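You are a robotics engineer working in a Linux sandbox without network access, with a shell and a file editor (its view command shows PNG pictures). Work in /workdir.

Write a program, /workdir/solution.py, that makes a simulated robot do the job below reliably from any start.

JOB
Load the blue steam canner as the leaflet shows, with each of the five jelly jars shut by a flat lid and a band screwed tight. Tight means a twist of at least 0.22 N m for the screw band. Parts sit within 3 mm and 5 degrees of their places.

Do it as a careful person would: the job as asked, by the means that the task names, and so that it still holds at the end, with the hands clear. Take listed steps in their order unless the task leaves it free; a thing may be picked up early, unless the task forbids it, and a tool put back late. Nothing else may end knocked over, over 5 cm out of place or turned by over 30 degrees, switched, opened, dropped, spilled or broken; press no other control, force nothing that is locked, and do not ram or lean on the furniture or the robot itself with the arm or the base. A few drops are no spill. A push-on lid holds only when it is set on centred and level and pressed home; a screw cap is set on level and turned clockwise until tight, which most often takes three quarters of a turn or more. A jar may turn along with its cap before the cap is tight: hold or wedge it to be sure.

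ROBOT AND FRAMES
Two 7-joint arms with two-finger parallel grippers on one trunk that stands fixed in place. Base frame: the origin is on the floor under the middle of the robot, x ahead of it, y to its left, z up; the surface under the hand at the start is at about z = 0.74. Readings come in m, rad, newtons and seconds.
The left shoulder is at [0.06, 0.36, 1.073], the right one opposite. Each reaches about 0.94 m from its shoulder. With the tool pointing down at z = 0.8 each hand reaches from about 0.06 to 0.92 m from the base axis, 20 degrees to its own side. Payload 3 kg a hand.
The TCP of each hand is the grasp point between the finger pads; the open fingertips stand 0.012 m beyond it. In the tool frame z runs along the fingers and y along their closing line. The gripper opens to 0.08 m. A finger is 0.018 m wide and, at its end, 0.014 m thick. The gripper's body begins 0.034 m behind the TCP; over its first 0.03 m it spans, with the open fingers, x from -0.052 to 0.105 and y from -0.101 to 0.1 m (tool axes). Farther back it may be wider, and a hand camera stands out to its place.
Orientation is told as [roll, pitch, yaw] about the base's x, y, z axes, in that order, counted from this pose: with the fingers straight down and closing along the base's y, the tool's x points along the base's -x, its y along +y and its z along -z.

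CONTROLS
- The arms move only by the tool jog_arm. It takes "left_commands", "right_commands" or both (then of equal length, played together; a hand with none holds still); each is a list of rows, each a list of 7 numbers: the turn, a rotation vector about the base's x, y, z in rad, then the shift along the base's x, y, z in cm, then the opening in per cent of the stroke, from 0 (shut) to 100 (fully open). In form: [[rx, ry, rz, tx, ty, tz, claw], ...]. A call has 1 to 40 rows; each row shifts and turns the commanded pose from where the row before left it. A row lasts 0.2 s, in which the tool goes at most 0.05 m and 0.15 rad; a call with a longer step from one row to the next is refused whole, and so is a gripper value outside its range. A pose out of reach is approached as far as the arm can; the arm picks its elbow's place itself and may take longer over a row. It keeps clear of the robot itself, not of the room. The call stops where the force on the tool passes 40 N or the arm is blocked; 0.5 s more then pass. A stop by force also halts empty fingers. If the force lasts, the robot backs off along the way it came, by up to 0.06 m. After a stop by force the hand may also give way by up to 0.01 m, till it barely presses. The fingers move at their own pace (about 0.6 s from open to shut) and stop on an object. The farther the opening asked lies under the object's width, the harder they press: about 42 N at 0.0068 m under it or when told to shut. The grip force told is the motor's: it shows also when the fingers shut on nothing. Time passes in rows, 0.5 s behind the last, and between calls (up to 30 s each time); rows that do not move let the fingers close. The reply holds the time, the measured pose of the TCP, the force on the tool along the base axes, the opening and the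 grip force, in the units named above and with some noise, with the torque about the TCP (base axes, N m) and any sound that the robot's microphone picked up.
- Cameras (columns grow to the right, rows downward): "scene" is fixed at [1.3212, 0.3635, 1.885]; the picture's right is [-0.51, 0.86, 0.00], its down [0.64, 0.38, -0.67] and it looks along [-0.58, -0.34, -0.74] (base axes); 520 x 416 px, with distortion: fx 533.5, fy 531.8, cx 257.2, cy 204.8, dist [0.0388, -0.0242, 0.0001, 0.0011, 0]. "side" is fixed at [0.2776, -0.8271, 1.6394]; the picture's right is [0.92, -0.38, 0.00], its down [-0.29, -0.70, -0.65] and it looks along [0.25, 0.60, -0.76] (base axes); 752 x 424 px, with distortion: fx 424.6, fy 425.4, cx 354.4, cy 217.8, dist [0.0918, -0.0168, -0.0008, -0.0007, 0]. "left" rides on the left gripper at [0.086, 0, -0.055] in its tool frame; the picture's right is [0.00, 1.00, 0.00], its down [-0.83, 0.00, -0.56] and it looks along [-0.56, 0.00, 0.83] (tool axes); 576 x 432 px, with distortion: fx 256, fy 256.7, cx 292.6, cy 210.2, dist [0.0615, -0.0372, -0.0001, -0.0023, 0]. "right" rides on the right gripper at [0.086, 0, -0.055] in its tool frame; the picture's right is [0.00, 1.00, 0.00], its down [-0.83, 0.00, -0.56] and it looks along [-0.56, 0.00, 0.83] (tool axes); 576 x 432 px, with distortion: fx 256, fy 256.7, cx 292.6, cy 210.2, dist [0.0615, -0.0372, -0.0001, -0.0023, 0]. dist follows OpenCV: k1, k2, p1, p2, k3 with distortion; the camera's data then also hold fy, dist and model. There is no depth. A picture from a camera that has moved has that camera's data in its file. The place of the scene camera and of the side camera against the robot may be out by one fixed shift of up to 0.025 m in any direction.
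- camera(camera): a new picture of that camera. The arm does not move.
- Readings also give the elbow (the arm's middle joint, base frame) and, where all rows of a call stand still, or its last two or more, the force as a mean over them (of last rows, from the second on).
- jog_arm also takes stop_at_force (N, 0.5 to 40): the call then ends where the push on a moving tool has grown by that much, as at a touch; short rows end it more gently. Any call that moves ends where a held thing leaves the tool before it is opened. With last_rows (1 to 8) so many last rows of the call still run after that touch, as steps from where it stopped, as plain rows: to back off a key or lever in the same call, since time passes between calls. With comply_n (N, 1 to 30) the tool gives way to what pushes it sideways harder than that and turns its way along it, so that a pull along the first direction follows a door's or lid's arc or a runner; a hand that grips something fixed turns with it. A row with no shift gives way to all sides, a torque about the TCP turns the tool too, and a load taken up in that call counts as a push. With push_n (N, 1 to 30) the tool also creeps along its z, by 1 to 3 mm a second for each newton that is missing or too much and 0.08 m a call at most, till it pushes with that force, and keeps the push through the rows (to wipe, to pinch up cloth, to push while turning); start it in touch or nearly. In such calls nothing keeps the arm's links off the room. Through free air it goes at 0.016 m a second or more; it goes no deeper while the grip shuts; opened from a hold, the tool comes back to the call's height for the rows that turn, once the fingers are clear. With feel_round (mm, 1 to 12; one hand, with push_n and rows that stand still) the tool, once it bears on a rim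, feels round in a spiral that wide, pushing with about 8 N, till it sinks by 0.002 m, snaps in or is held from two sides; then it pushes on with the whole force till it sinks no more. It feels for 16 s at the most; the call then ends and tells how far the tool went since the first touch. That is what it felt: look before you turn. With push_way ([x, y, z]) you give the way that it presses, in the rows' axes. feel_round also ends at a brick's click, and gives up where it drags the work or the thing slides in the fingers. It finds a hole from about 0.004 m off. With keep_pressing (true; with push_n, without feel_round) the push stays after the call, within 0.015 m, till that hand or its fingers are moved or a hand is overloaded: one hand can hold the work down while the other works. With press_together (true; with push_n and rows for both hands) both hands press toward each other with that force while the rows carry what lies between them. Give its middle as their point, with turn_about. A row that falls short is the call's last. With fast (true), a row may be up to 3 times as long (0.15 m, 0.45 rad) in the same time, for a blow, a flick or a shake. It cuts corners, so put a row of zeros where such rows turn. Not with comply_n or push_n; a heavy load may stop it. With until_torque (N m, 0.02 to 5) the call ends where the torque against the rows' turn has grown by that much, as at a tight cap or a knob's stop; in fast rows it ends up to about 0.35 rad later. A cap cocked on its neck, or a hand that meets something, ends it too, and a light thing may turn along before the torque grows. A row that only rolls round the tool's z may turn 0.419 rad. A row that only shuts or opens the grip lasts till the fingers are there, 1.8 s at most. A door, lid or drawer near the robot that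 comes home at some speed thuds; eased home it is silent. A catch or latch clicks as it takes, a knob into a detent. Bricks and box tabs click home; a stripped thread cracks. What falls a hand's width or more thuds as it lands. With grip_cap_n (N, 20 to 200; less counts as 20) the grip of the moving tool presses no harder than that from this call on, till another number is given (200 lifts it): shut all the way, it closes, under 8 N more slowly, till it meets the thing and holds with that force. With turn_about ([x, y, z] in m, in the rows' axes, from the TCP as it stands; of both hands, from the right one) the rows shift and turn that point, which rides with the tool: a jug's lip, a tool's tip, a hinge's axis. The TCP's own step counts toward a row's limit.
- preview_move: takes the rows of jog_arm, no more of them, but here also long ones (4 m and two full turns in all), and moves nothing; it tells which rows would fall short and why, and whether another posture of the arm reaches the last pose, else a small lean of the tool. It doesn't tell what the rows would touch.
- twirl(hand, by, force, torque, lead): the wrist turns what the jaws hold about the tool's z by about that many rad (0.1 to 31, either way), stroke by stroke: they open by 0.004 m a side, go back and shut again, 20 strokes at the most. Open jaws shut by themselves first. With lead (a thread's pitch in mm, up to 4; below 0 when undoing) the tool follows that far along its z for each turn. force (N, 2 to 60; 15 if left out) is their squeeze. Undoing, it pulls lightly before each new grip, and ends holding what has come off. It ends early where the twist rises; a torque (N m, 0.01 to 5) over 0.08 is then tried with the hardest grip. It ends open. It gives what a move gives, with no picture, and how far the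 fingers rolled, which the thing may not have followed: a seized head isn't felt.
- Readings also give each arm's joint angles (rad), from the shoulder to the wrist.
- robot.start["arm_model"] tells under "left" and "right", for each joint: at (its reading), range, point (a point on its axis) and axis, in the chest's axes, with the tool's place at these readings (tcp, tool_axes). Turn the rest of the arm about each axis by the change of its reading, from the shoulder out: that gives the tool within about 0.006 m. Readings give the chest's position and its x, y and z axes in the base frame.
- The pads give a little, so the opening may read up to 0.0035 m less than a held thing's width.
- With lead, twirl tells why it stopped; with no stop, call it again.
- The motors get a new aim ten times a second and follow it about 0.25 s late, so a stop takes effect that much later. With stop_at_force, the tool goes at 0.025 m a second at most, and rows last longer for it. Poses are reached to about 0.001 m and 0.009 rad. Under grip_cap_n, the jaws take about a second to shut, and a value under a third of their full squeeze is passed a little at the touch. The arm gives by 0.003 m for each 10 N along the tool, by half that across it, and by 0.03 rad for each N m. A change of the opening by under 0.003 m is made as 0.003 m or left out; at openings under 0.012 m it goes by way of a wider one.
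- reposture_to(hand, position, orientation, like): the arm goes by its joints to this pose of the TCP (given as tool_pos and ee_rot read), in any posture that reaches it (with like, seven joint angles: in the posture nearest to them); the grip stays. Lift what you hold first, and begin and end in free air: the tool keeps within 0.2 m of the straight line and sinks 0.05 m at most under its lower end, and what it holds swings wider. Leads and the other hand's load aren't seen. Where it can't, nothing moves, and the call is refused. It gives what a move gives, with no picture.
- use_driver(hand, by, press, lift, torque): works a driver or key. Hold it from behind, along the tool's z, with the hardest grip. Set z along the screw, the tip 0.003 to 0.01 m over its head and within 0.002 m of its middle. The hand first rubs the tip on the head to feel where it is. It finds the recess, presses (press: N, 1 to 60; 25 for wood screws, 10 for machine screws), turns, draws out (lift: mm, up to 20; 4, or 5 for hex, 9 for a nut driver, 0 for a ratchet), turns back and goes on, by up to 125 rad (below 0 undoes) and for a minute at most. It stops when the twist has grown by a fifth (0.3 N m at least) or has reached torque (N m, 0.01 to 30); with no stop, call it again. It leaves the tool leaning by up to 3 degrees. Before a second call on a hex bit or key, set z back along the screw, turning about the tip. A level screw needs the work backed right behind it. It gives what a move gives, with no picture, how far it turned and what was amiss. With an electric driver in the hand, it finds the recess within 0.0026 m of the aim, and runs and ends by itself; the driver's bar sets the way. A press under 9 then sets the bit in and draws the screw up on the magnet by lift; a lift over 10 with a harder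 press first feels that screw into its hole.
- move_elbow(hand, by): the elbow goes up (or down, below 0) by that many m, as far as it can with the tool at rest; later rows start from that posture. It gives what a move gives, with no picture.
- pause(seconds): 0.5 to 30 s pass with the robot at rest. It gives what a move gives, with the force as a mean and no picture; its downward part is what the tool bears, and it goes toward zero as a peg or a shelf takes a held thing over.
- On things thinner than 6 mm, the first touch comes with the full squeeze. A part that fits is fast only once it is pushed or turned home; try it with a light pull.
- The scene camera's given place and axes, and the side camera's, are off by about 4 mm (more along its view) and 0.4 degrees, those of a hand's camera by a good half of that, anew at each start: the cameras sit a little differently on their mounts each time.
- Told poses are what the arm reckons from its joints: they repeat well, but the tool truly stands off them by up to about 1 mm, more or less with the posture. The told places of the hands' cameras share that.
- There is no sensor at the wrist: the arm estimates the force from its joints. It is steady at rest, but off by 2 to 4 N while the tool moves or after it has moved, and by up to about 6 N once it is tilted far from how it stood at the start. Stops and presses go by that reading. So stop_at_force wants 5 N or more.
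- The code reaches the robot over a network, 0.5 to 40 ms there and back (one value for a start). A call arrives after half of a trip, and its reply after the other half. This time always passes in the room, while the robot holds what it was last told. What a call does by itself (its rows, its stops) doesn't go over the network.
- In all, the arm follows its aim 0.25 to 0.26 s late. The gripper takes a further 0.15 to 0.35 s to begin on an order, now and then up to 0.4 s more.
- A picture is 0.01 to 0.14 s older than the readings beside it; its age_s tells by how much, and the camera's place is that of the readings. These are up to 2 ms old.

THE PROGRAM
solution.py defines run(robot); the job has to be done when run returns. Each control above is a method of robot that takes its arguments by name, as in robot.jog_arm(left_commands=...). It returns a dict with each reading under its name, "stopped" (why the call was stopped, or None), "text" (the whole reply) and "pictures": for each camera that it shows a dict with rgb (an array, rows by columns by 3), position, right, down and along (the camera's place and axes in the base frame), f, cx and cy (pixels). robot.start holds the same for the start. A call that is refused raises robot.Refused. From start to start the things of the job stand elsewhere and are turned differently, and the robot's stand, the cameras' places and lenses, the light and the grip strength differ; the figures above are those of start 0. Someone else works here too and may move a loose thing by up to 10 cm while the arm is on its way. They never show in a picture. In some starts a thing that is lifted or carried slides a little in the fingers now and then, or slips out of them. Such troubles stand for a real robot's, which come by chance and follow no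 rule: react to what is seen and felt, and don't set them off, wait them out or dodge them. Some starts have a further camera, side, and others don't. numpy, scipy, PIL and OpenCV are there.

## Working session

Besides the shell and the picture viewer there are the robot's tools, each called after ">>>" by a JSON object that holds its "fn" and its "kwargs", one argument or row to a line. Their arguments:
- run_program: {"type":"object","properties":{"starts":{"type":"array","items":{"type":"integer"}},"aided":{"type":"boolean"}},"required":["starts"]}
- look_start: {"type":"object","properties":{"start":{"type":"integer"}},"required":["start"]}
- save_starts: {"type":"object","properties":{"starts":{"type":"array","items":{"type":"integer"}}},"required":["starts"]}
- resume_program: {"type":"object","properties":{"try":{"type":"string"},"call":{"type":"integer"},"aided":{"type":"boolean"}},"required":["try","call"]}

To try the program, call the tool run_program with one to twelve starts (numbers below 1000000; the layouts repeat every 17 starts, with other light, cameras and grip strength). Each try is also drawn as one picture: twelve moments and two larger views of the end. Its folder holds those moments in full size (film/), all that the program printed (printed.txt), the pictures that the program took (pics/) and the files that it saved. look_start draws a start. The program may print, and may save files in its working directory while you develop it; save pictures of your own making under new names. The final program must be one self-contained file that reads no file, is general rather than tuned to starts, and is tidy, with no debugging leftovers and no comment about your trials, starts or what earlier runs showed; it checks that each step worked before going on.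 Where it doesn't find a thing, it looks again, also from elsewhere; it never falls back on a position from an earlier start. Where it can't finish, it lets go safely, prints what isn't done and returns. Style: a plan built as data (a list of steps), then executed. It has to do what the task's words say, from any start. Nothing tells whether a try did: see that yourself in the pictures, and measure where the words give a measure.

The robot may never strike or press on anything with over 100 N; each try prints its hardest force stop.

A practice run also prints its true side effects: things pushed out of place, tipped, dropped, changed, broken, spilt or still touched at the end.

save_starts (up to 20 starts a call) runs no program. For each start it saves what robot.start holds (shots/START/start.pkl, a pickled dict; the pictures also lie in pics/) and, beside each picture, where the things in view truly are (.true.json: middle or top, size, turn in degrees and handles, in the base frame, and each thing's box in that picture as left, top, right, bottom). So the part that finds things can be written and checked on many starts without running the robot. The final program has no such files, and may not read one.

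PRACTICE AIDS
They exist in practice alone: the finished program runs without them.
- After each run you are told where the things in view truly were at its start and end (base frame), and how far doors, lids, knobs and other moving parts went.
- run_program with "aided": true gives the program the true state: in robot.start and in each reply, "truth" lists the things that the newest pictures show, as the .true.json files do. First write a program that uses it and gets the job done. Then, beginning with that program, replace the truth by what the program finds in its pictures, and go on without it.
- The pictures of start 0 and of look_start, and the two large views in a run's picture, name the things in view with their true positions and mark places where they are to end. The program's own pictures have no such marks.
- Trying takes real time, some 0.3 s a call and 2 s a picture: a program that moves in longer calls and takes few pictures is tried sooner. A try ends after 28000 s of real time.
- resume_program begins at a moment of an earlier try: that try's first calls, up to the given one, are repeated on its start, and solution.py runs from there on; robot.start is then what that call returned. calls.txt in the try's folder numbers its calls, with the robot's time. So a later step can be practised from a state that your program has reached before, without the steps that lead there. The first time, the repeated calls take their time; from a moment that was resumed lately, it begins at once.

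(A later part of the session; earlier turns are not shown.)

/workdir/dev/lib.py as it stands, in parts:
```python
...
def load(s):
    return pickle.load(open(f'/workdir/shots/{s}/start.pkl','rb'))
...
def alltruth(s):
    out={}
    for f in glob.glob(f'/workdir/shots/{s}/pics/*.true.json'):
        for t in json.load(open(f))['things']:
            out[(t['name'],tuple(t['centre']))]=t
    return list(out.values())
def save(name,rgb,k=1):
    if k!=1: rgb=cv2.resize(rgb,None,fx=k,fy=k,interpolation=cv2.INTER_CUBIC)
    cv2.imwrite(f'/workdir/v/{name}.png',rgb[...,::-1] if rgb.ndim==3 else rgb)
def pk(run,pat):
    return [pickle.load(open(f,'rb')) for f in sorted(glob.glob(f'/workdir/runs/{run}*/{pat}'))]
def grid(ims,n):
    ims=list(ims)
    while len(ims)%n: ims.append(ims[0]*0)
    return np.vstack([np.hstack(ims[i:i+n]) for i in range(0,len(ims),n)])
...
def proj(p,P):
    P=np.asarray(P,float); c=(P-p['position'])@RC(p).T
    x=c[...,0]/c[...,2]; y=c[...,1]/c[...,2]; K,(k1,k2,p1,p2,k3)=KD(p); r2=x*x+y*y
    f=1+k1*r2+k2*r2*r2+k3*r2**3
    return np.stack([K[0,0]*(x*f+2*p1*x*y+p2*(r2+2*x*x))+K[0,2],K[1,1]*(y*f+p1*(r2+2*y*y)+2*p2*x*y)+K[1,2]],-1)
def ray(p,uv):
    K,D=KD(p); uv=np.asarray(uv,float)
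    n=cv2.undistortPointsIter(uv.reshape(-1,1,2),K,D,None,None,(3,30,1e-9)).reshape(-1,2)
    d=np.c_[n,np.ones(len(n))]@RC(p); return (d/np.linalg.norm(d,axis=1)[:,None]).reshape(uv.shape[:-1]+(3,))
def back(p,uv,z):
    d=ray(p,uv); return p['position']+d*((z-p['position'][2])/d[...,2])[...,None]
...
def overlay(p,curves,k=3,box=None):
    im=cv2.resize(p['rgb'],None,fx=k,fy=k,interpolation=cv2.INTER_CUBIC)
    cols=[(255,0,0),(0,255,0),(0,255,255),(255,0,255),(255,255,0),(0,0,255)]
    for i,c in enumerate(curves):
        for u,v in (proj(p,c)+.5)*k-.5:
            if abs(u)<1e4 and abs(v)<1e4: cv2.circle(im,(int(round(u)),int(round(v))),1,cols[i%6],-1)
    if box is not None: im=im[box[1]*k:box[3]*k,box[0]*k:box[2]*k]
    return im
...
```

View /workdir/v/sv1.png

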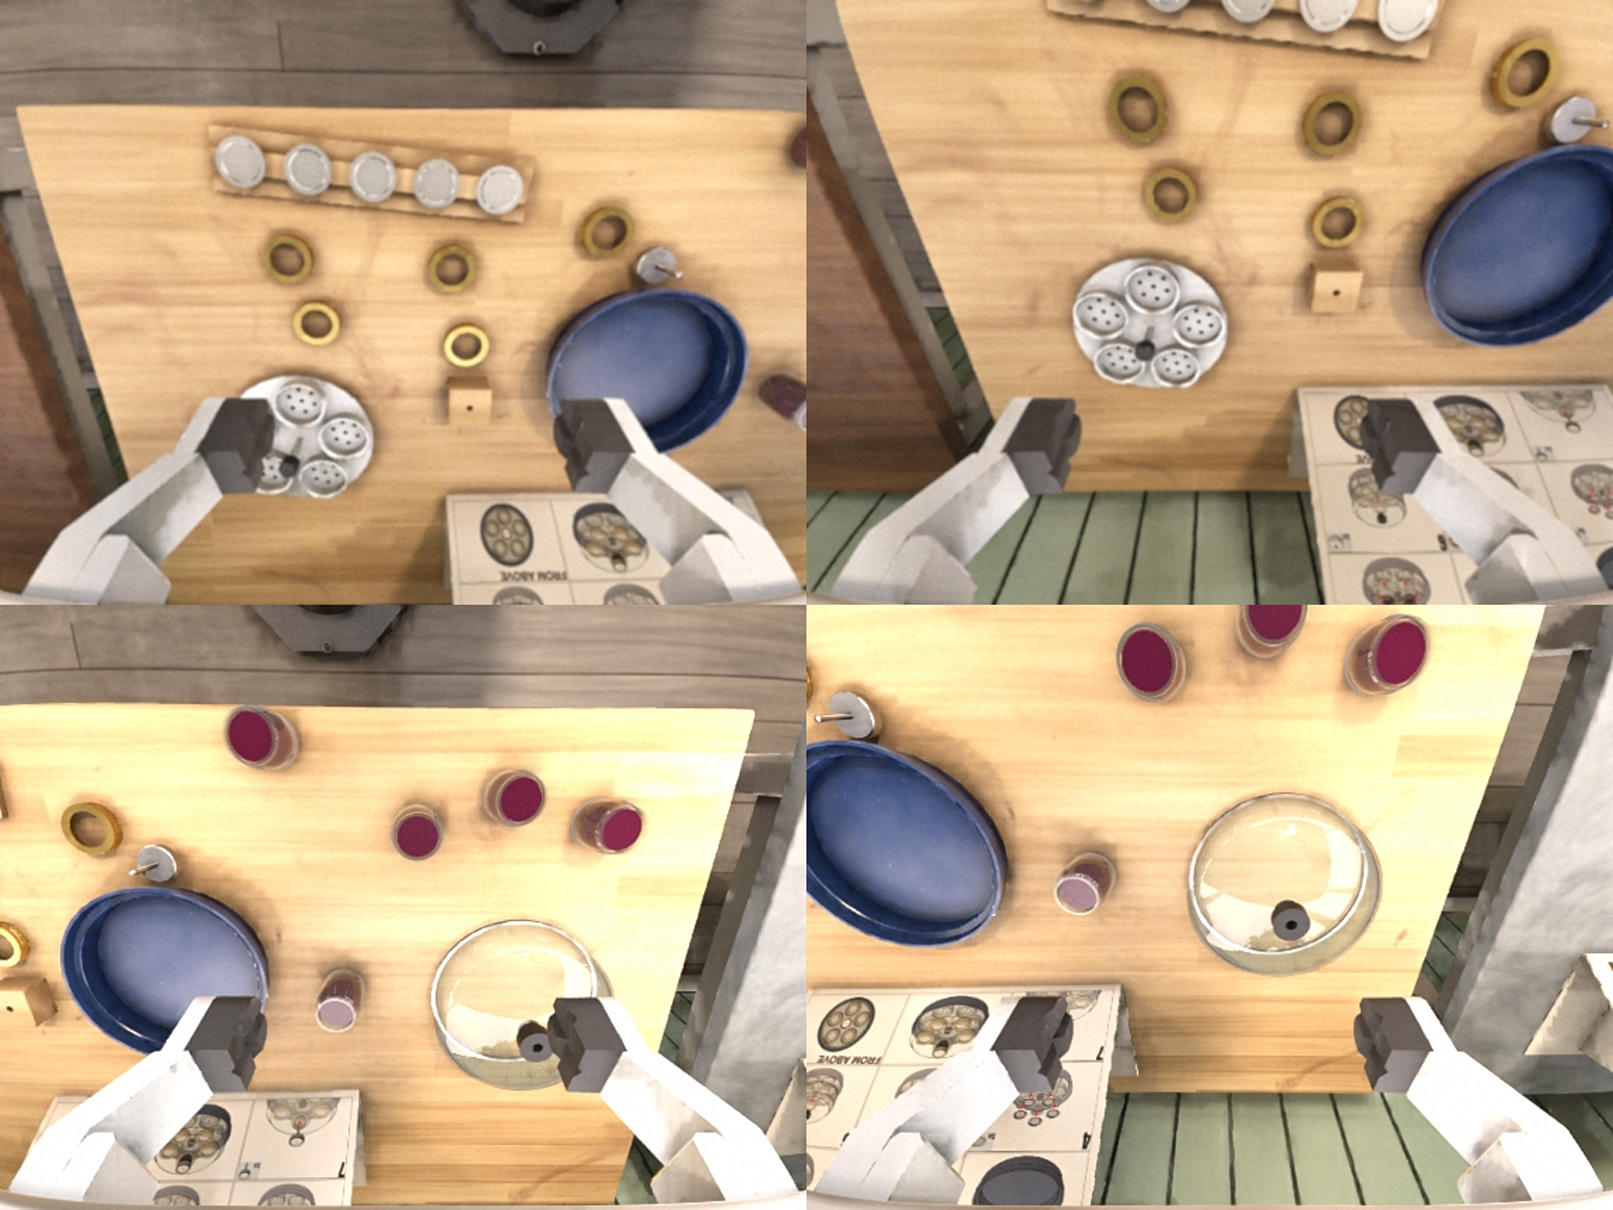

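View /workdir/v/sv2.png

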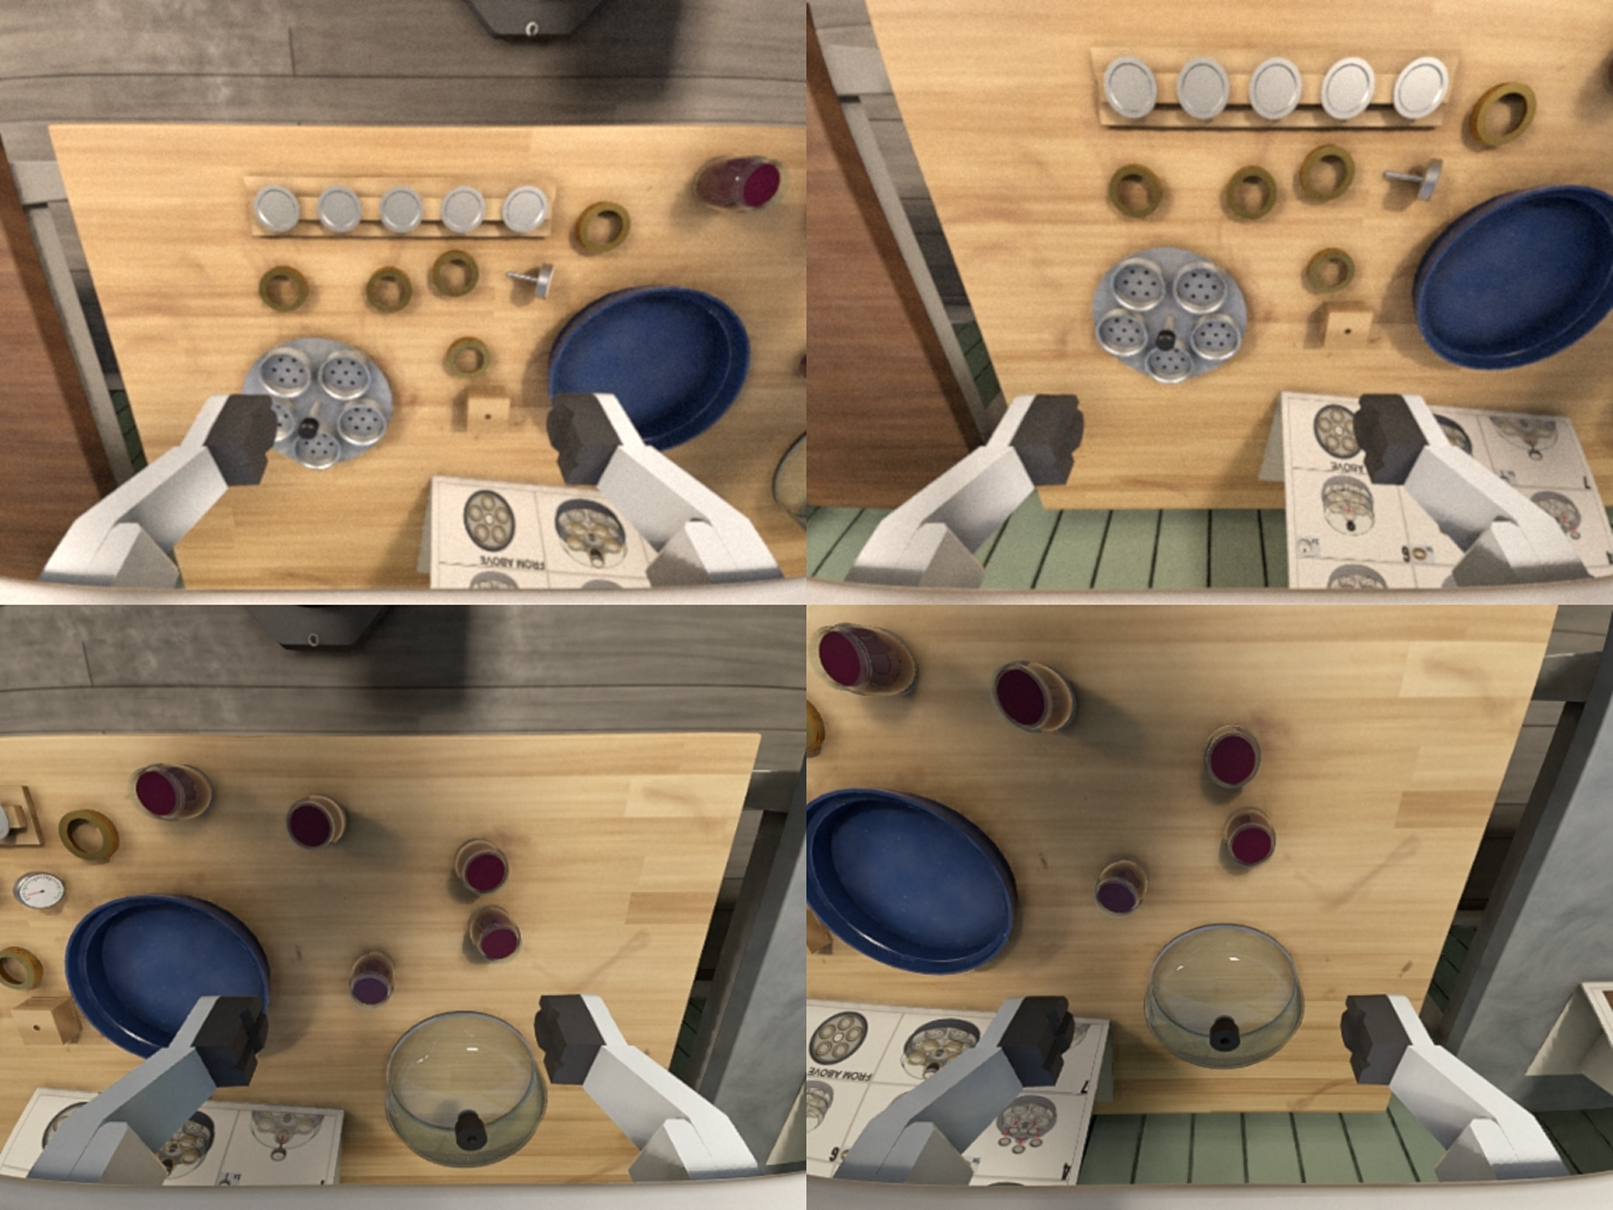

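```bash
cd /workdir && python3 -c "
import sys; sys.path.insert(0,'dev')
from lib import *
for s in range(17):
    T=alltruth(s); st=load(s)
    g=lambda n:[np.array(t['centre']) for t in T if t['name']==n]
    sh={h:np.array(st['arm_model'][h]['point'][0])+st['chest position'] for h in('left','right')}
    d=lambda h,p:round(float(np.hypot(*(p-sh[h])[:2])),3)
    pan=g('canner pan')[0]; th=[t for t in T if 'therm' in t['name']]
    print(s,'sh',sh['right'].round(3),'pan',pan[:2],'R',d('right',pan),'L',d('left',pan),'rack',d('right',g('jar rack')[0]),'dome',d('left',g('glass canner dome')[0]),(g('glass canner dome')[0]-pan)[:2].round(2),'th',[( (np.array(t['centre'])-pan)[:2].round(3).tolist(),t['tilt'],d('right',np.array(t['centre']))) for t in th],'jarL',max(d('left',j) for j in g('small jelly jar')))
"; sed -n '/^def run/,$p' runs/007_start0/solution.py | head -50; sed -n '/^def run/,$p' runs/008_start0/solution.py | head -40
```

```text
0 sh [ 0.06  -0.36   1.073] pan [ 0.609 -0.138] R 0.592 L 0.741 rack 0.608 dome 0.617 [0.04 0.32] th [([0.053, -0.19], 15, 0.603)] jarL 0.584
1 sh [ 0.06  -0.36   1.073] pan [ 0.727 -0.069] R 0.728 L 0.793 rack 0.78 dome 0.709 [0.04 0.4 ] th [([-0.127, 0.001], 180, 0.614)] jarL 0.738
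2 sh [ 0.06  -0.36   1.073] pan [ 0.76 -0.04] R 0.77 L 0.806 rack 0.76 dome 0.868 [0.17 0.34] th [([-0.112, -0.14], 65, 0.615)] jarL 0.719
3 sh [ 0.06  -0.36   1.073] pan [ 0.708 -0.039] R 0.723 L 0.761 rack 0.692 dome 0.699 [0.05 0.39] th [([0.127, -0.2], 65, 0.784)] jarL 0.695
4 sh [ 0.06  -0.36   1.073] pan [0.66 0.01] R 0.705 L 0.695 rack 0.632 dome 0.676 [0.07 0.38] th [([-0.206, 0.011], 65, 0.548)] jarL 0.578
5 sh [ 0.06  -0.36   1.073] pan [ 0.76 -0.04] R 0.77 L 0.806 rack 0.721 dome 0.767 [0.07 0.37] th [([0.138, -0.213], 180, 0.845)] jarL 0.752
6 sh [ 0.06  -0.36   1.073] pan [ 0.81 -0.09] R 0.797 L 0.875 rack 0.801 dome 0.818 [0.07 0.39] th [([0.11, -0.216], 163, 0.862)] jarL 0.825
7 sh [ 0.06  -0.36   1.073] pan [0.658 0.021] R 0.709 L 0.687 rack 0.649 dome 0.778 [0.18 0.3 ] th [([0.121, -0.284], 180, 0.726)] jarL 0.563
8 sh [ 0.06  -0.36   1.073] pan [ 0.71 -0.09] R 0.704 L 0.791 rack 0.701 dome 0.75 [0.1  0.38] th [([0.138, -0.193], 180, 0.792)] jarL 0.721
9 sh [ 0.06  -0.36   1.073] pan [0.748 0.064] R 0.808 L 0.749 rack 0.693 dome 0.793 [0.1  0.34] th [([0.045, -0.282], 180, 0.747)] jarL 0.609
10 sh [ 0.06  -0.36   1.073] pan [ 0.613 -0.033] R 0.642 L 0.678 rack 0.667 dome 0.589 [0.04 0.36] th [([0.114, -0.308], 180, 0.667)] jarL 0.613
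11 sh [ 0.06  -0.36   1.073] pan [0.68  0.057] R 0.747 L 0.69 rack 0.659 dome 0.735 [0.11 0.4 ] th [([0.074, -0.101], 180, 0.762)] jarL 0.633
12 sh [ 0.06  -0.36   1.073] pan [ 0.76 -0.14] R 0.734 L 0.86 rack 0.836 dome 0.767 [0.05 0.36] th [([-0.018, -0.255], 180, 0.683)] jarL 0.83
13 sh [ 0.06  -0.36   1.073] pan [ 0.591 -0.089] R 0.596 L 0.695 rack 0.66 dome 0.576 [0.04 0.4 ] th [([0.176, -0.074], 65, 0.734)] jarL 0.62
14 sh [ 0.06  -0.36   1.073] pan [ 0.752 -0.041] R 0.762 L 0.8 rack 0.719 dome 0.848 [0.16 0.36] th [([0.139, -0.268], 180, 0.833)] jarL 0.596
15 sh [ 0.06  -0.36   1.073] pan [0.694 0.02 ] R 0.739 L 0.72 rack 0.707 dome 0.813 [0.18 0.37] th [([-0.134, -0.064], 180, 0.592)] jarL 0.575
16 sh [ 0.06  -0.36   1.073] pan [ 0.583 -0.022] R 0.623 L 0.648 rack 0.6 dome 0.657 [0.13 0.38] th [([0.156, -0.276], 180, 0.682)] jarL 0.614
def run(robot):
    b=B(robot); V=rpy(0,0,0); h='right'; b.claw[h]=0; P=(.547,-.131); print('arm_model' in robot.start)
    b.go(h,b.pos(h)+[0,0,.15]); b.go(h,[.55,-.1,1.0],rpy(0,0,0)); b.go(h,[.55,-.1,1.0],rpy(0,0,1.571))
    b.go('left',[.5,.22,1.05],rpy(0,0,-1.571)); b.go('left',[.55,.2,1.05],rpy(-0.9,0,0)@np.eye(3) if 0 else frame([0,-.7,-.7],[0,1,-1])); b.pic('left','shape')
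    b.go(h,[.55,-.1,1.0],rpy(0,0,0)); b.pic('left','shape'); b.go(h,[.55,-.1,1.0],rpy(0,0,1.571))
    T=b.last['truth']; c=np.array(near(T,'small jelly jar',(.55,-.1))['centre']); print(c)
    R=frame([0,-1,-.1],[0,0,-1]); L=Arm(ST,'left'); p=c+[0,.07,-.005]
    q,e=L.ik(p,R,np.r_[0,.5,0,2,1.6,1,-2.5]); print(q,e)
    rep(b,'left',p,R,q); b.pic('right','shape'); go2(b,'left',c+[0,.002,-.005],R); grip(b,'left',0); b.pic('right','hold')
    for i in range(22):
        r=b.jog(h,[[0,0,-0.02,0,0,0,0]]); rel(b,(.55,-.1),h); print('      left Tz',r['left_torque'][2],r['left_ee_rot'],[l for l in r['text'].split('\n') if 'sound' in l or 'crack' in l or 'heard' in l])
    for i in range(3):
        r=b.jog(h,[[0,0,-0.1,0,0,0,0]]*2); rel(b,(.55,-.1),h); print('      left Tz',r['left_torque'][2],r['left_ee_rot'],[l for l in r['text'].split('\n') if 'sound' in l or 'crack' in l or 'heard' in l])
    grip(b,'left',100); b.go('left',p,R); rel(b,(.55,-.1),h)
def run(robot):
    b=B(robot); V=rpy(0,0,0); h='right'; b.claw[h]=0; P=(.547,-.131); ST=robot.start
    grip(b,h,75); b.go(h,b.pos(h)+[0,0,.05]); b.go(h,None,rpy(0,0,0.6)); go2(b,h,[.608,-.138,.85],rpy(0,0,0.6)); grip(b,h,35)
    b.go(h,[.608,-.138,.80],rpy(0,0,0.6)); grip(b,h,0); b.go(h,None,rpy(0,0,0.6-1.25)); grip(b,h,35); b.go(h,b.pos(h)+[0,0,.06]); grip(b,h,75)
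    T=b.last['truth']; st(b,(.6,-.08)); c=np.array(near(T,'screw band',(.6,-.08))['centre']); P=c[:2]
    k=np.array(near(T,'jar rack',P)['centre']); d=c-k; d[2]=0; d/=np.linalg.norm(d)
    Rt=frame([0,0,-1],-d); b.go(h,[*P,.86],rpy(0,0,.8)); go2(b,h,[*P,.84],Rt); b.go(h,[*P,.8185],Rt); grip(b,h,0)
    al=np.radians(8); R=frame(-d*np.cos(al)-[0,0,np.sin(al)],[0,0,1]); L=Arm(ST,'left'); p=np.r_[P,.793]+d*.033
    q,e=L.ik(p+d*.06+[0,0,.1],R,np.r_[0.1,.97,.41,1.7,1.63,.93,.47]); print(q,e)
    b.go('left',[.5,.15,1.0],claw=38)
    rep(b,'left',p+d*.06+[0,0,.1],R,q); go2(b,'left',p+d*.04,R); b.pic('left','near'); b.pic('side','near')
    print(b.r.preview_move(left_commands=[[0,0,0,*(-d*.5),38]]*12)['text'])
    b.jog(h,[[0,0,0,0,0,0,0]]*3,push_n=15,keep_pressing=True); b.show(h)
    b.jog('left',[[0,0,0,*(-d*.25),38]]*20,stop_at_force=6); b.show('left'); b.show(h); st(b,P); b.pic('left','near'); b.pic('side','near')
    b.jog('left',[[0,0,0,0,0,0,38]]*4,push_n=20,keep_pressing=True); b.show('left'); b.show(h); st(b,P)
    for i in range(12):
        r=b.jog(h,[[0,0,-0.025,0,0,0,0]]); rel(b,P,h); print('      left',r['left_contact_force'],r['left_torque'])
    st(b,P)
```

```bash
cd /workdir && sed -n '/^def run/,$p' runs/004_start0/solution.py | head -40; echo ------; sed -n '/^def run/,$p' runs/005_start0/solution.py | head -40; cat dev/kin.py; grep -v "^  \(grip\|lift\|carry\|hover\)" runs/009_start4/printed.txt | cut -c1-160 | head -60
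```

```text
def run(robot):
    b=B(robot); V=rpy(0,0,0); h='right'; b.claw[h]=0; P=(.547,-.131)
    print(b.last.keys())
    for i in range(4):
        r=b.jog(h,[[0,0,0.2,0,0,0,0]]*2,push_n=6); b.show(h); st(b,P)
    for i in range(10):
        r=b.jog(h,[[0,0,-0.2,0,0,0,0]]*2,push_n=6); b.show(h); st(b,P)
    print(r['text'])
    grip(b,h,75); b.go(h,None,rpy(0,0,-1)); b.go(h,None,rpy(0,0,1.6)); grip(b,h,0)
    for i in range(10):
        r=b.jog(h,[[0,0,-0.2,0,0,0,0]]*2,push_n=6); b.show(h); st(b,P)
------
def run(robot):
    b=B(robot); V=rpy(0,0,0); h='right'; b.claw[h]=0; P=(.547,-.131)
    for F in (6,12,20,30):
        grip(b,h,75); b.go(h,[.5475,-.1315,0.8185],rpy(0,0,-1)); b.go(h,[.5475,-.1315,0.8185],rpy(0,0,1.6)); grip(b,h,0)
        b.call('pause',seconds=0.5); rel(b,P,h,'pause')
        b.jog(h,[[0,0,0,0,0,0,0]]*4,push_n=F); rel(b,P,h,'push')
        for i in range(7):
            r=b.jog(h,[[0,0,-0.15,0,0,0,0]]*3+[[0,0,0,0,0,0,0]]*3,push_n=F); rel(b,P,h,F)
        b.call('pause',seconds=0.5); rel(b,P,h,'pause')
import numpy as np
from scipy.spatial.transform import Rotation as Rot
from scipy.optimize import least_squares
class Arm:
    def __init__(s,st,h):
        m=st['arm_model'][h]; s.at=np.array(m['at']); s.rng=np.array(m['range']); s.pt=np.array(m['point'])+st['chest position']; s.ax=np.array(m['axis']); s.ax/=np.linalg.norm(s.ax,axis=1)[:,None]
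        s.tcp=np.array(m['tcp'])+st['chest position']; s.R=np.array(m['tool_axes']).T
    def fk(s,q,pts=False):
        R=np.eye(3); t=np.zeros(3); P=[]; A=[]
        for i in range(7):
            P.append(R@s.pt[i]+t); A.append(R@s.ax[i])
            Q=Rot.from_rotvec(s.ax[i]*(q[i]-s.at[i])).as_matrix(); t=t+R@(s.pt[i]-Q@s.pt[i]); R=R@Q
        return (R@s.tcp+t,R@s.R,np.array(P),np.array(A)) if pts else (R@s.tcp+t,R@s.R)
    def ik(s,p,R,q0,margin=0.1,w=0.002):
        def f(q):
            a,b=s.fk(q); return np.r_[a-p,0.3*Rot.from_matrix(b@R.T).as_rotvec(),w*(q-q0)]
        lo,hi=s.rng[:,0]+margin,s.rng[:,1]-margin
        r=least_squares(f,np.clip(q0,lo+1e-3,hi-1e-3),bounds=(lo,hi)); return r.x,np.linalg.norm(r.fun[:6])
jar rack 0 right lean 0.0
  touch t 27.6 w 0.0218 off [  0.3  -0.3 -25.3] tilt 0
   dz 0.3
   end [0.66, 0.011, 0.775] 0 err [0. 1.]
small jelly jar 2 left lean 0.0
  touch t 51.5 w 0.0511 off [  0.4   0.7 -16.3] tilt 0
   dz 0.3
   end [0.72, 0.005, 0.784] 0 err [ 0.2 -0.8]
small jelly jar 0 left lean 0.0
  touch t 72.3 w 0.0511 off [  0.3   0.3 -15.7] tilt 0
   dz -0.3
   end [0.675, -0.045, 0.784] 0 err [1.5 2.5]
small jelly jar 3 left lean 0.0
  touch t 90.2 w 0.0507 off [  1.1  -0.3 -16.4] tilt 0
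   dz 0.4
   end [0.683, 0.067, 0.784] 0 err [-0.5 -0.6]
small jelly jar 1 left lean 0.0
  touch t 107.9 w 0.0511 off [ -0.8   0.7 -15.8] tilt 0
   dz -0.2
   end [0.61, -0.021, 0.784] 0 err [-0.1 -1.2]
small jelly jar 4 left lean 0.0
  touch t 124.2 w 0.0503 off [  0.8  -0.3 -20.7] tilt 0
   dz 4.7
   end [0.614, 0.05, 0.784] 0 err [-1.  -0.6]
flat sealing lid 0 right lean 0.0
  touch t 146.6 w 0.0429 off [ 1.3  0.  -9.4] tilt 0
   dz 3.4
   end [0.722, 0.009, 0.813] 0 err [0. 0.]
flat sealing lid 1 right lean 0.0
  touch t 164.2 w 0.0429 off [ 1.7  0.3 -9.6] tilt 0
   dz 3.6
   end [0.674, -0.046, 0.814] 3 err [-1. -1.]
flat sealing lid 2 right lean 0.0
  touch t 183.4 w 0.044 off [ 1.3  0.6 -9.3] tilt 0
   dz 3.3
   end [0.684, 0.068, 0.813] 0 err [2. 1.]
flat sealing lid 3 right lean 0.0
  touch t 202.8 w 0.044 off [ 1.6  0.1 -9.4] tilt 0
   dz 3.4
   end [0.612, -0.021, 0.813] 0 err [2. 0.]
flat sealing lid 4 right lean 0.0
  touch t 222.8 w 0.044 off [  1.7   0.8 -10.2] tilt 0
   dz 3.2
   end [0.614, 0.05, 0.813] 0 err [0. 0.]
glass canner dome 0 left lean 0.0
  touch t 246.9 w 0.0355 off [  0.5   0.1 -40. ] tilt 0
   dz 0.0
   end [0.66, 0.011, 0.815] 0 err [0. 1.]
real 1798480985.1234853
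```

```bash
cd /workdir && python3 -c "
import sys; sys.path.insert(0,'dev')
from lib import *
ims=[]
for n in (4,5,6,7,22,23,24,25,34,35,36,37,50,51,52,53):
    ims.append(pk('009_start1',f'p{n:03d}*.pkl')[0]['pic']['rgb'])
save('a',grid(ims,4),0.85)
"
```

```text
(no output)
```

View /workdir/v/a.png

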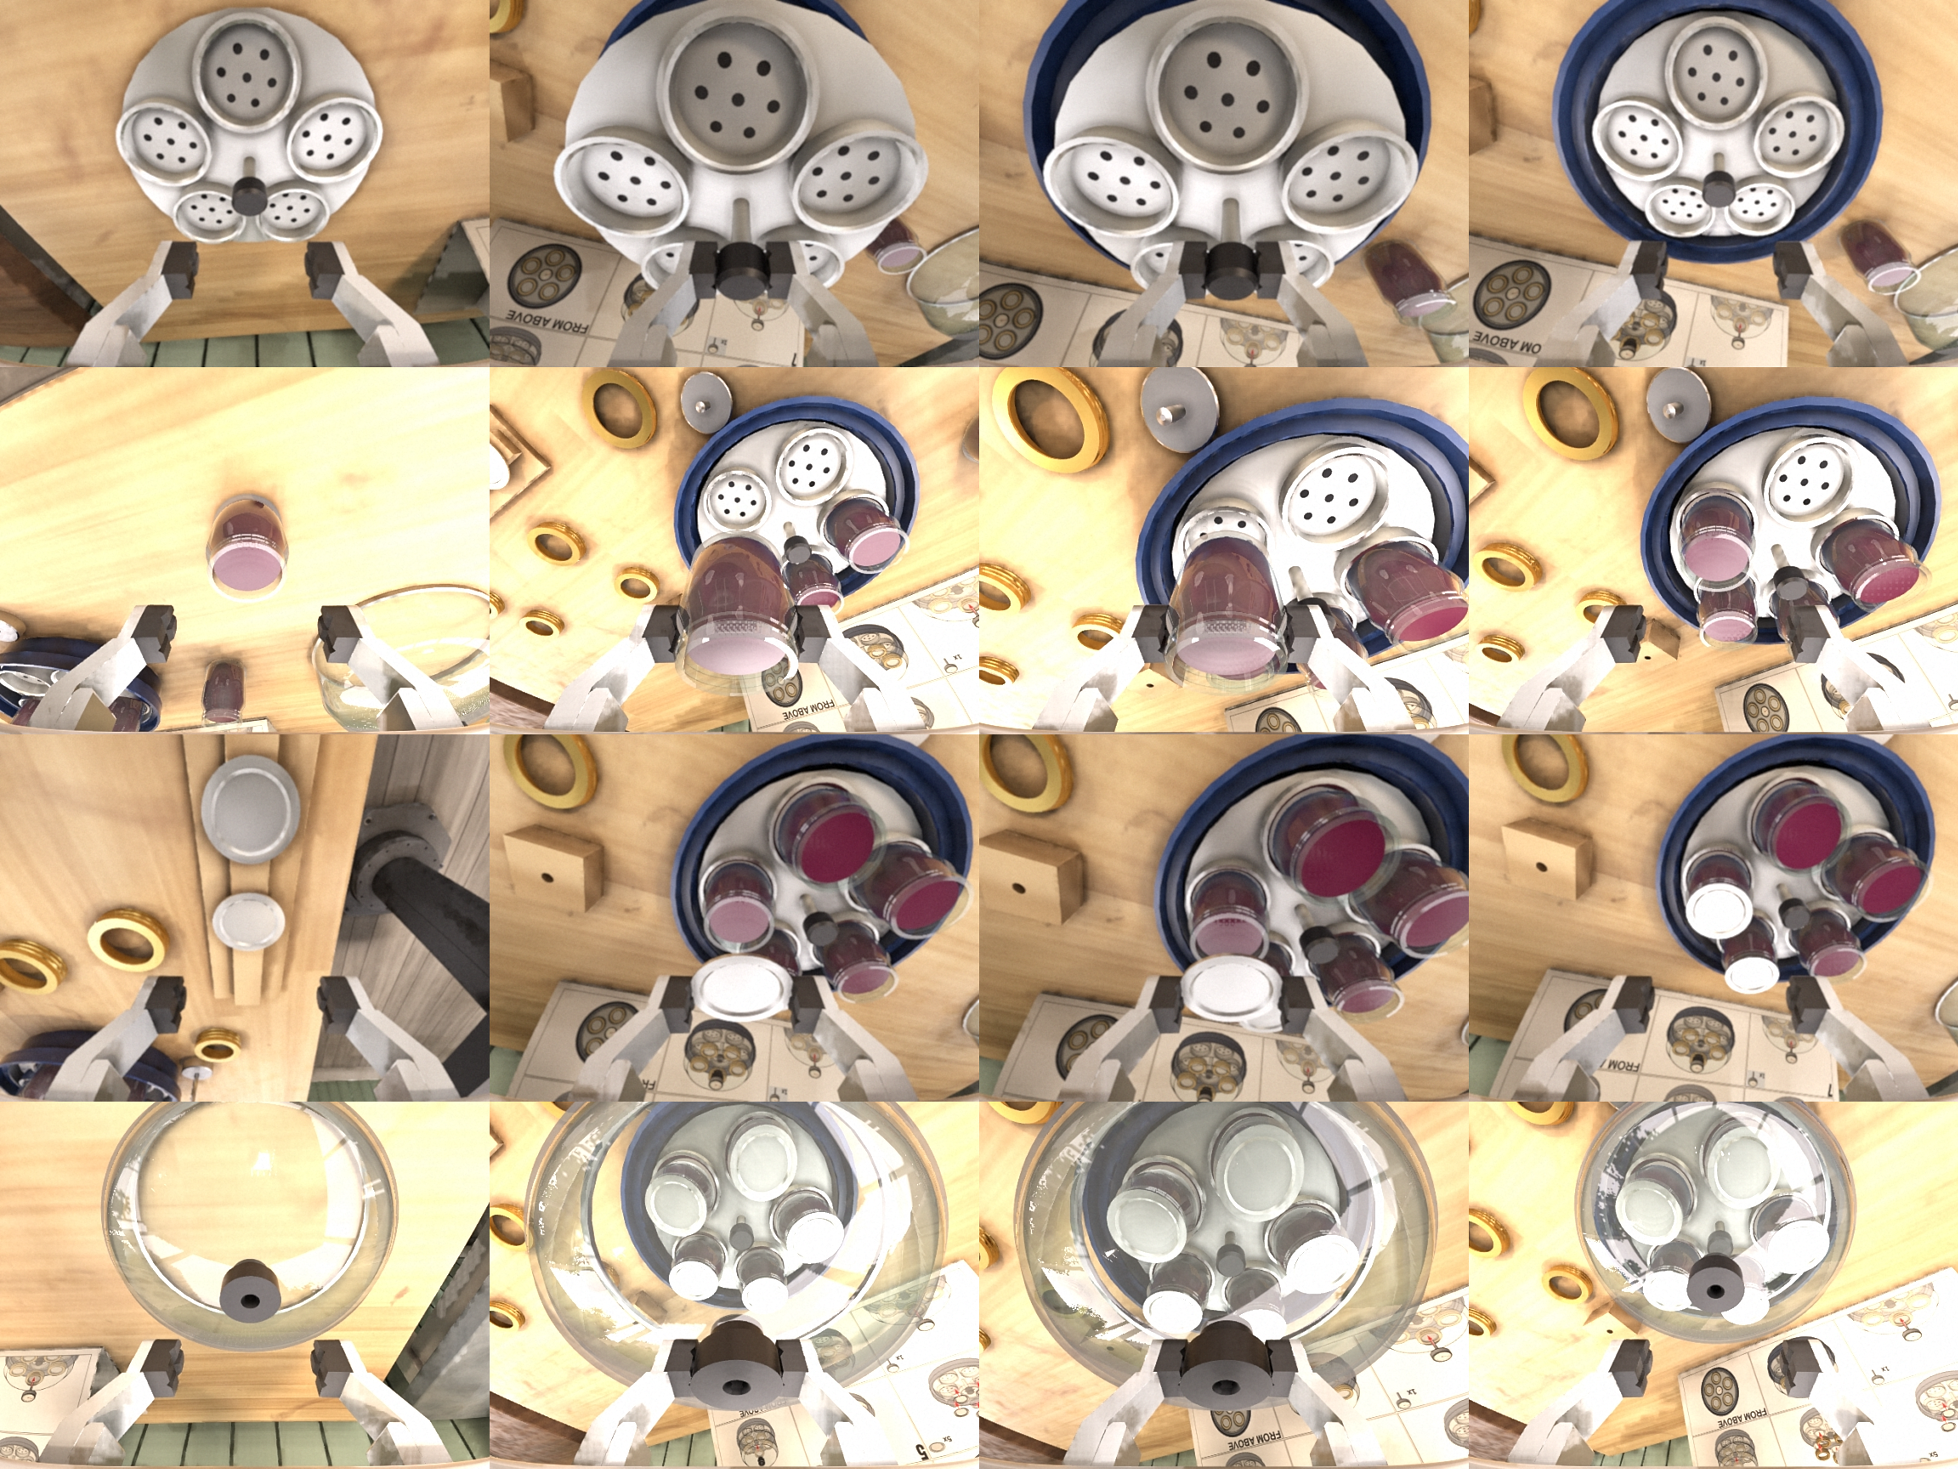

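```bash
cd /workdir && python3 -c "
import sys; sys.path.insert(0,'dev')
from lib import *
ims=[]
for s in range(17):
    st=load(s); pan=[t for t in alltruth(s) if t['name']=='canner pan'][0]
    p=st['pictures']['scene']; c=np.array(pan['centre'])
    u=proj(p,c+[0.15,0,0.03]).astype(int)
    im=overlay(p,[np.linspace(c+[.15,-.17,-.019],c+[.15,.17,-.019],40),np.linspace(c+[.25,-.17,.19],c+[.25,.17,.19],40)],k=2)
    im=cv2.copyMakeBorder(im,300,300,300,300,0)[u[1]*2+300-190:u[1]*2+300+190,u[0]*2+300-240:u[0]*2+300+240]
    cv2.putText(im,f'{s} {pan[\"yaw\"]}',(5,25),0,.8,(255,0,0),2); ims.append(im)
save('a',grid(ims[:16],4))
"
```

```text
(no output)
```

View /workdir/v/a.png

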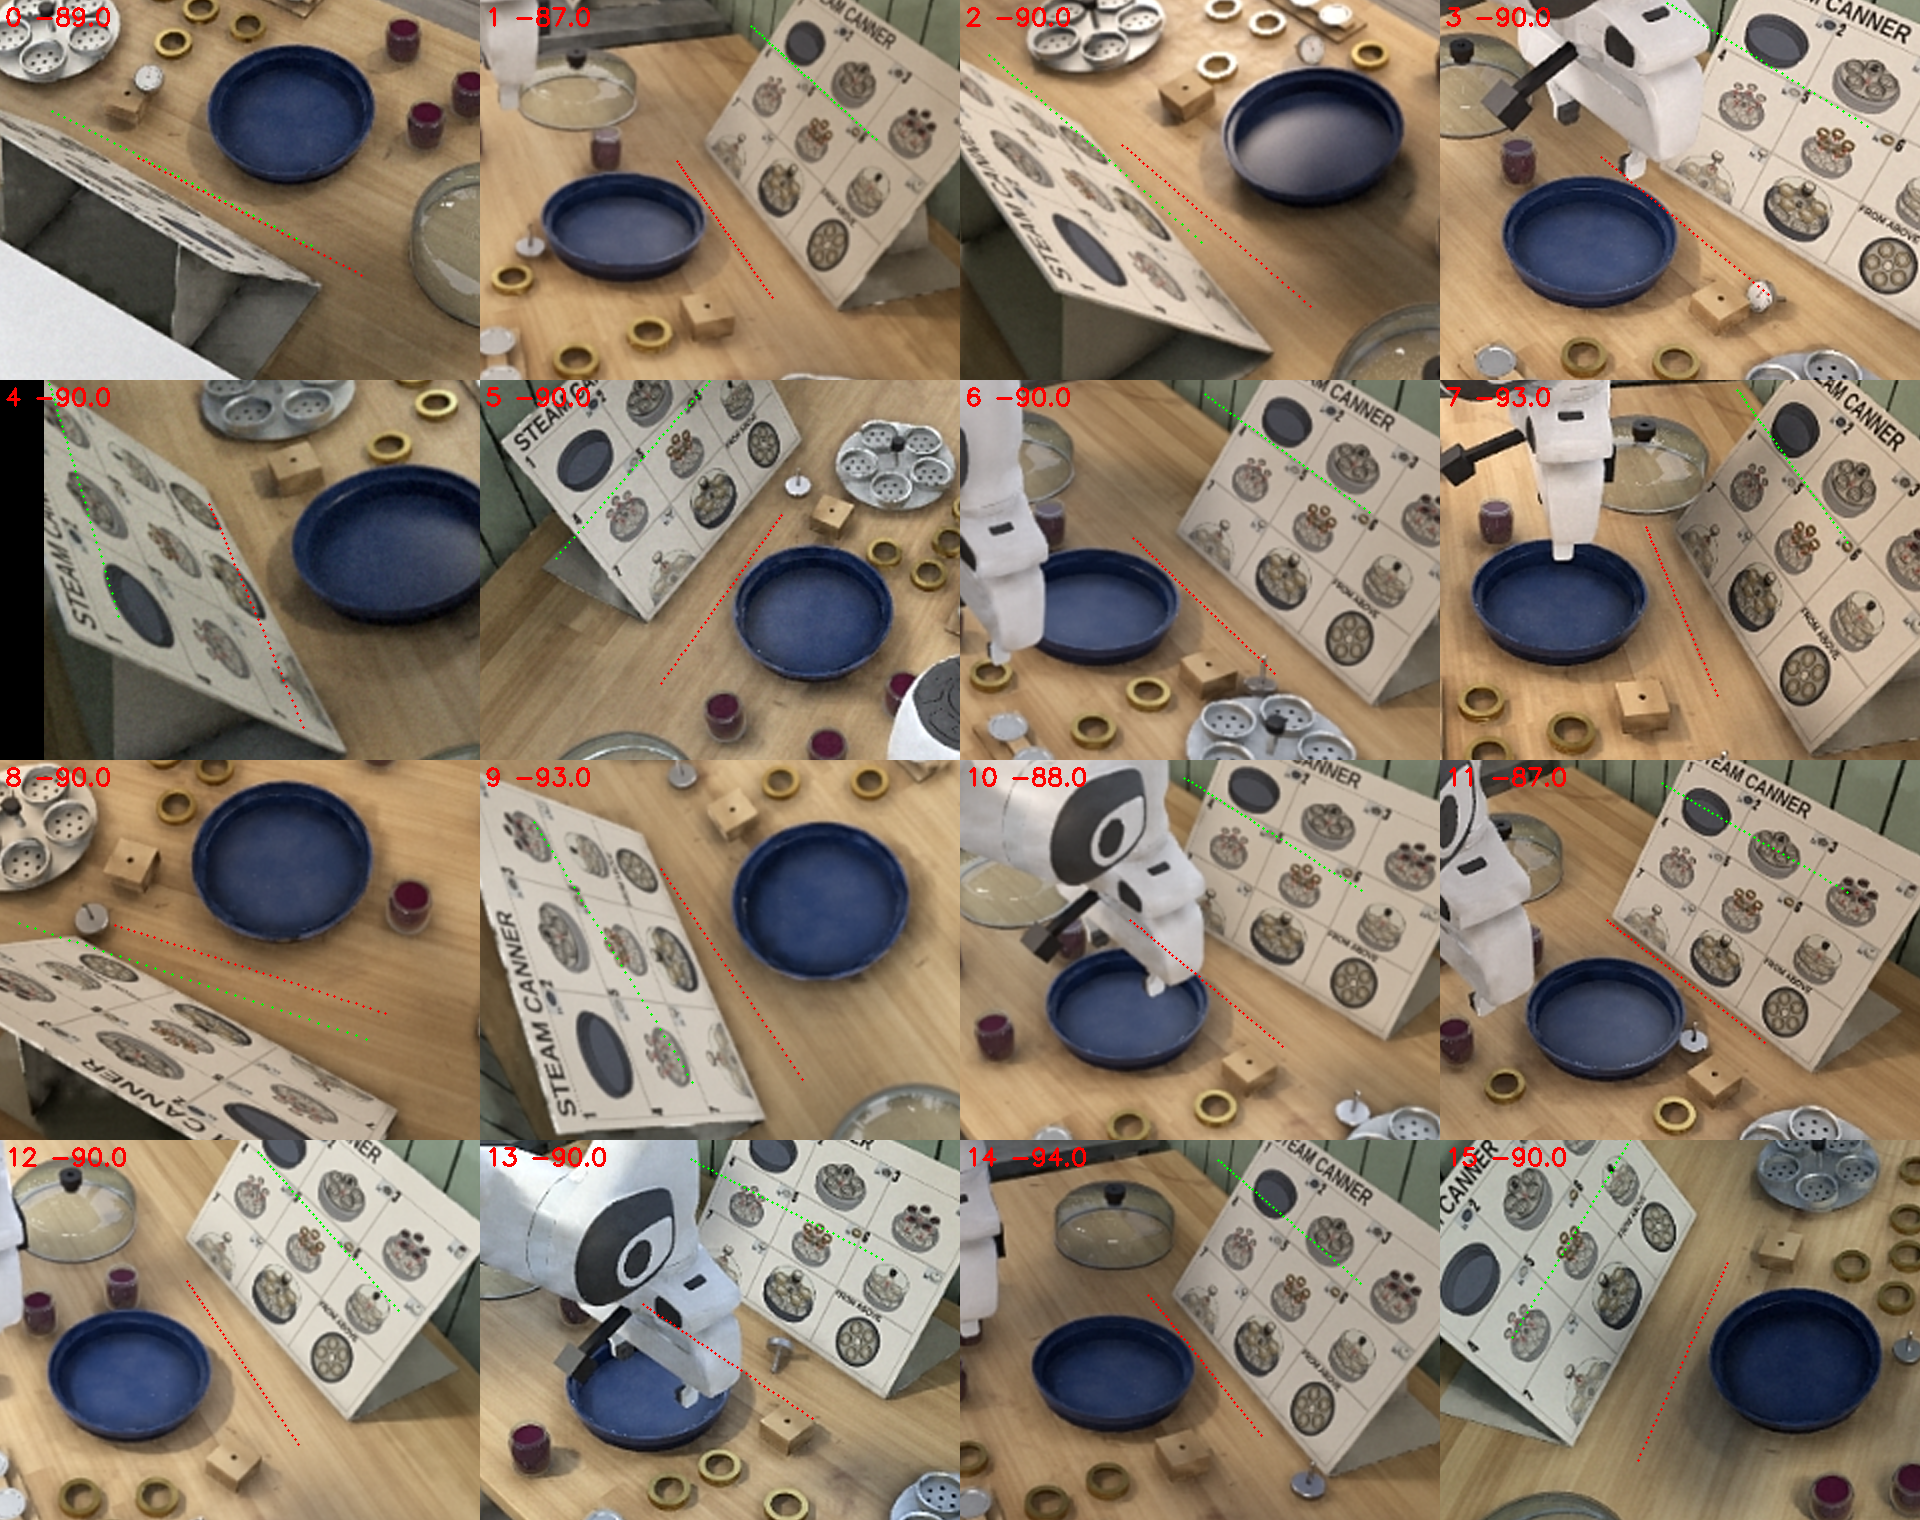

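```bash
cd /workdir && python3 -c "
import sys; sys.path.insert(0,'dev')
from lib import *
for s,pts in ((12,[(187,100),(350,280),(478,105)]),(11,[(172,152),(374,310),(465,140)]),(14,[(210,135),(380,333),(479,200)])):
    st=load(s); pan=[t for t in alltruth(s) if t['name']=='canner pan'][0]
    p=st['pictures']['scene']; c=np.array(pan['centre']); u=proj(p,c+[0.15,0,0.03]).astype(int)
    uv=np.array([[u[0]+(a-240)/2,u[1]+(b-190)/2] for a,b in pts])
    A,B=back(p,uv[:2],0.74); d=ray(p,uv[2]); e=(A-B)/np.linalg.norm(A-B); t=((B-p['position'])@e)/(d@e); C=p['position']+t*d
    print((A-c).round(3),(B-c).round(3),(C-B).round(3),np.degrees(np.arctan2(C[2]-.74,np.hypot(*(C-B)[:2]))))
"; python3 - <<'E'
import pickle
st=pickle.load(open('/workdir/shots/0/start.pkl','rb')); print(st['arm_model']['left']['range']); print(st['pictures']['left'].keys())
E
```

```text
[ 0.192  0.256 -0.019] [ 0.234 -0.163 -0.019] [0.129 0.013 0.252] 62.76268275835545
[ 0.17   0.179 -0.019] [ 0.164 -0.247 -0.019] [ 0.077 -0.001  0.246] 72.5438021854864
[ 0.206  0.206 -0.019] [ 0.204 -0.264 -0.019] [ 0.09  -0.     0.179] 63.408852502414426
[[-2.86234, 2.86234], [-1.72788, 1.72788], [-2.86234, 2.86234], [0.10472, 3.03687], [-2.86234, 2.86234], [-0.57596, 3.12414], [-3.64774, 2.07694]]
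dict_keys(['position', 'right', 'down', 'along', 'f', 'cx', 'cy', 'fy', 'dist', 'model', 'age_s', 'rgb'])
```

>>> {"fn": "save_starts", "kwargs": {
  "starts": [17,19,23,36,47,1000]
}}

```text
shots/17: start.pkl, pics/000_scene.true.json, pics/000_right.true.json, pics/000_left.true.json, pics/000_side.true.json
shots/19: start.pkl, pics/000_scene.true.json, pics/000_right.true.json, pics/000_left.true.json, pics/000_side.true.json
shots/23: start.pkl, pics/000_scene.true.json, pics/000_right.true.json, pics/000_left.true.json, pics/000_side.true.json
shots/36: start.pkl, pics/000_scene.true.json, pics/000_right.true.json, pics/000_left.true.json, pics/000_side.true.json
shots/47: start.pkl, pics/000_scene.true.json, pics/000_right.true.json, pics/000_left.true.json, pics/000_side.true.json
shots/1000: start.pkl, pics/000_scene.true.json, pics/000_right.true.json, pics/000_left.true.json, pics/000_side.true.json
```

```bash
cd /workdir && python3 -c "
import sys; sys.path.insert(0,'dev')
from lib import *
for s in (0,17,2,19,36,6,23,13,47,14,1000):
    T=alltruth(s); print(s,s%17,[(t['centre'],t['yaw'],t['tilt']) for t in T if t['name'] in('canner pan','dial thermometer')], [t['centre'] for t in T if 'jelly' in t['name']][:1])
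"
```

```text
0 0 [([0.609, -0.138, 0.759], -89.0, 0), ([0.662, -0.328, 0.763], 0.0, 15)] [[0.412, 0.363, 0.769]]
17 0 [([0.608, -0.138, 0.759], -89.0, 0), ([0.662, -0.328, 0.763], 0.0, 15)] [[0.412, 0.363, 0.769]]
2 2 [([0.76, -0.04, 0.759], -90.0, 0), ([0.648, -0.18, 0.752], 59.0, 65)] [[0.701, 0.328, 0.769]]
19 2 [([0.76, -0.04, 0.759], -90.0, 0), ([0.648, -0.18, 0.752], 59.0, 65)] [[0.701, 0.328, 0.769]]
36 2 [([0.76, -0.04, 0.759], -90.0, 0), ([0.648, -0.18, 0.752], 59.0, 65)] [[0.701, 0.328, 0.769]]
6 6 [([0.81, -0.09, 0.759], -90.0, 0), ([0.92, -0.306, 0.768], 61.0, 163)] [[0.656, 0.282, 0.769]]
23 6 [([0.81, -0.09, 0.759], -90.0, 0), ([0.92, -0.306, 0.768], 61.0, 163)] [[0.656, 0.282, 0.769]]
13 13 [([0.591, -0.089, 0.759], -90.0, 0), ([0.767, -0.163, 0.752], 3.0, 65)] [[0.422, 0.346, 0.769]]
47 13 [([0.591, -0.089, 0.759], -90.0, 0), ([0.767, -0.163, 0.752], 3.0, 65)] [[0.422, 0.346, 0.769]]
14 14 [([0.752, -0.041, 0.759], -94.0, 0), ([0.891, -0.309, 0.763], 133.0, 180)] [[0.522, 0.449, 0.769]]
1000 14 [([0.752, -0.041, 0.759], -94.0, 0), ([0.891, -0.309, 0.763], 133.0, 180)] [[0.522, 0.449, 0.769]]
```

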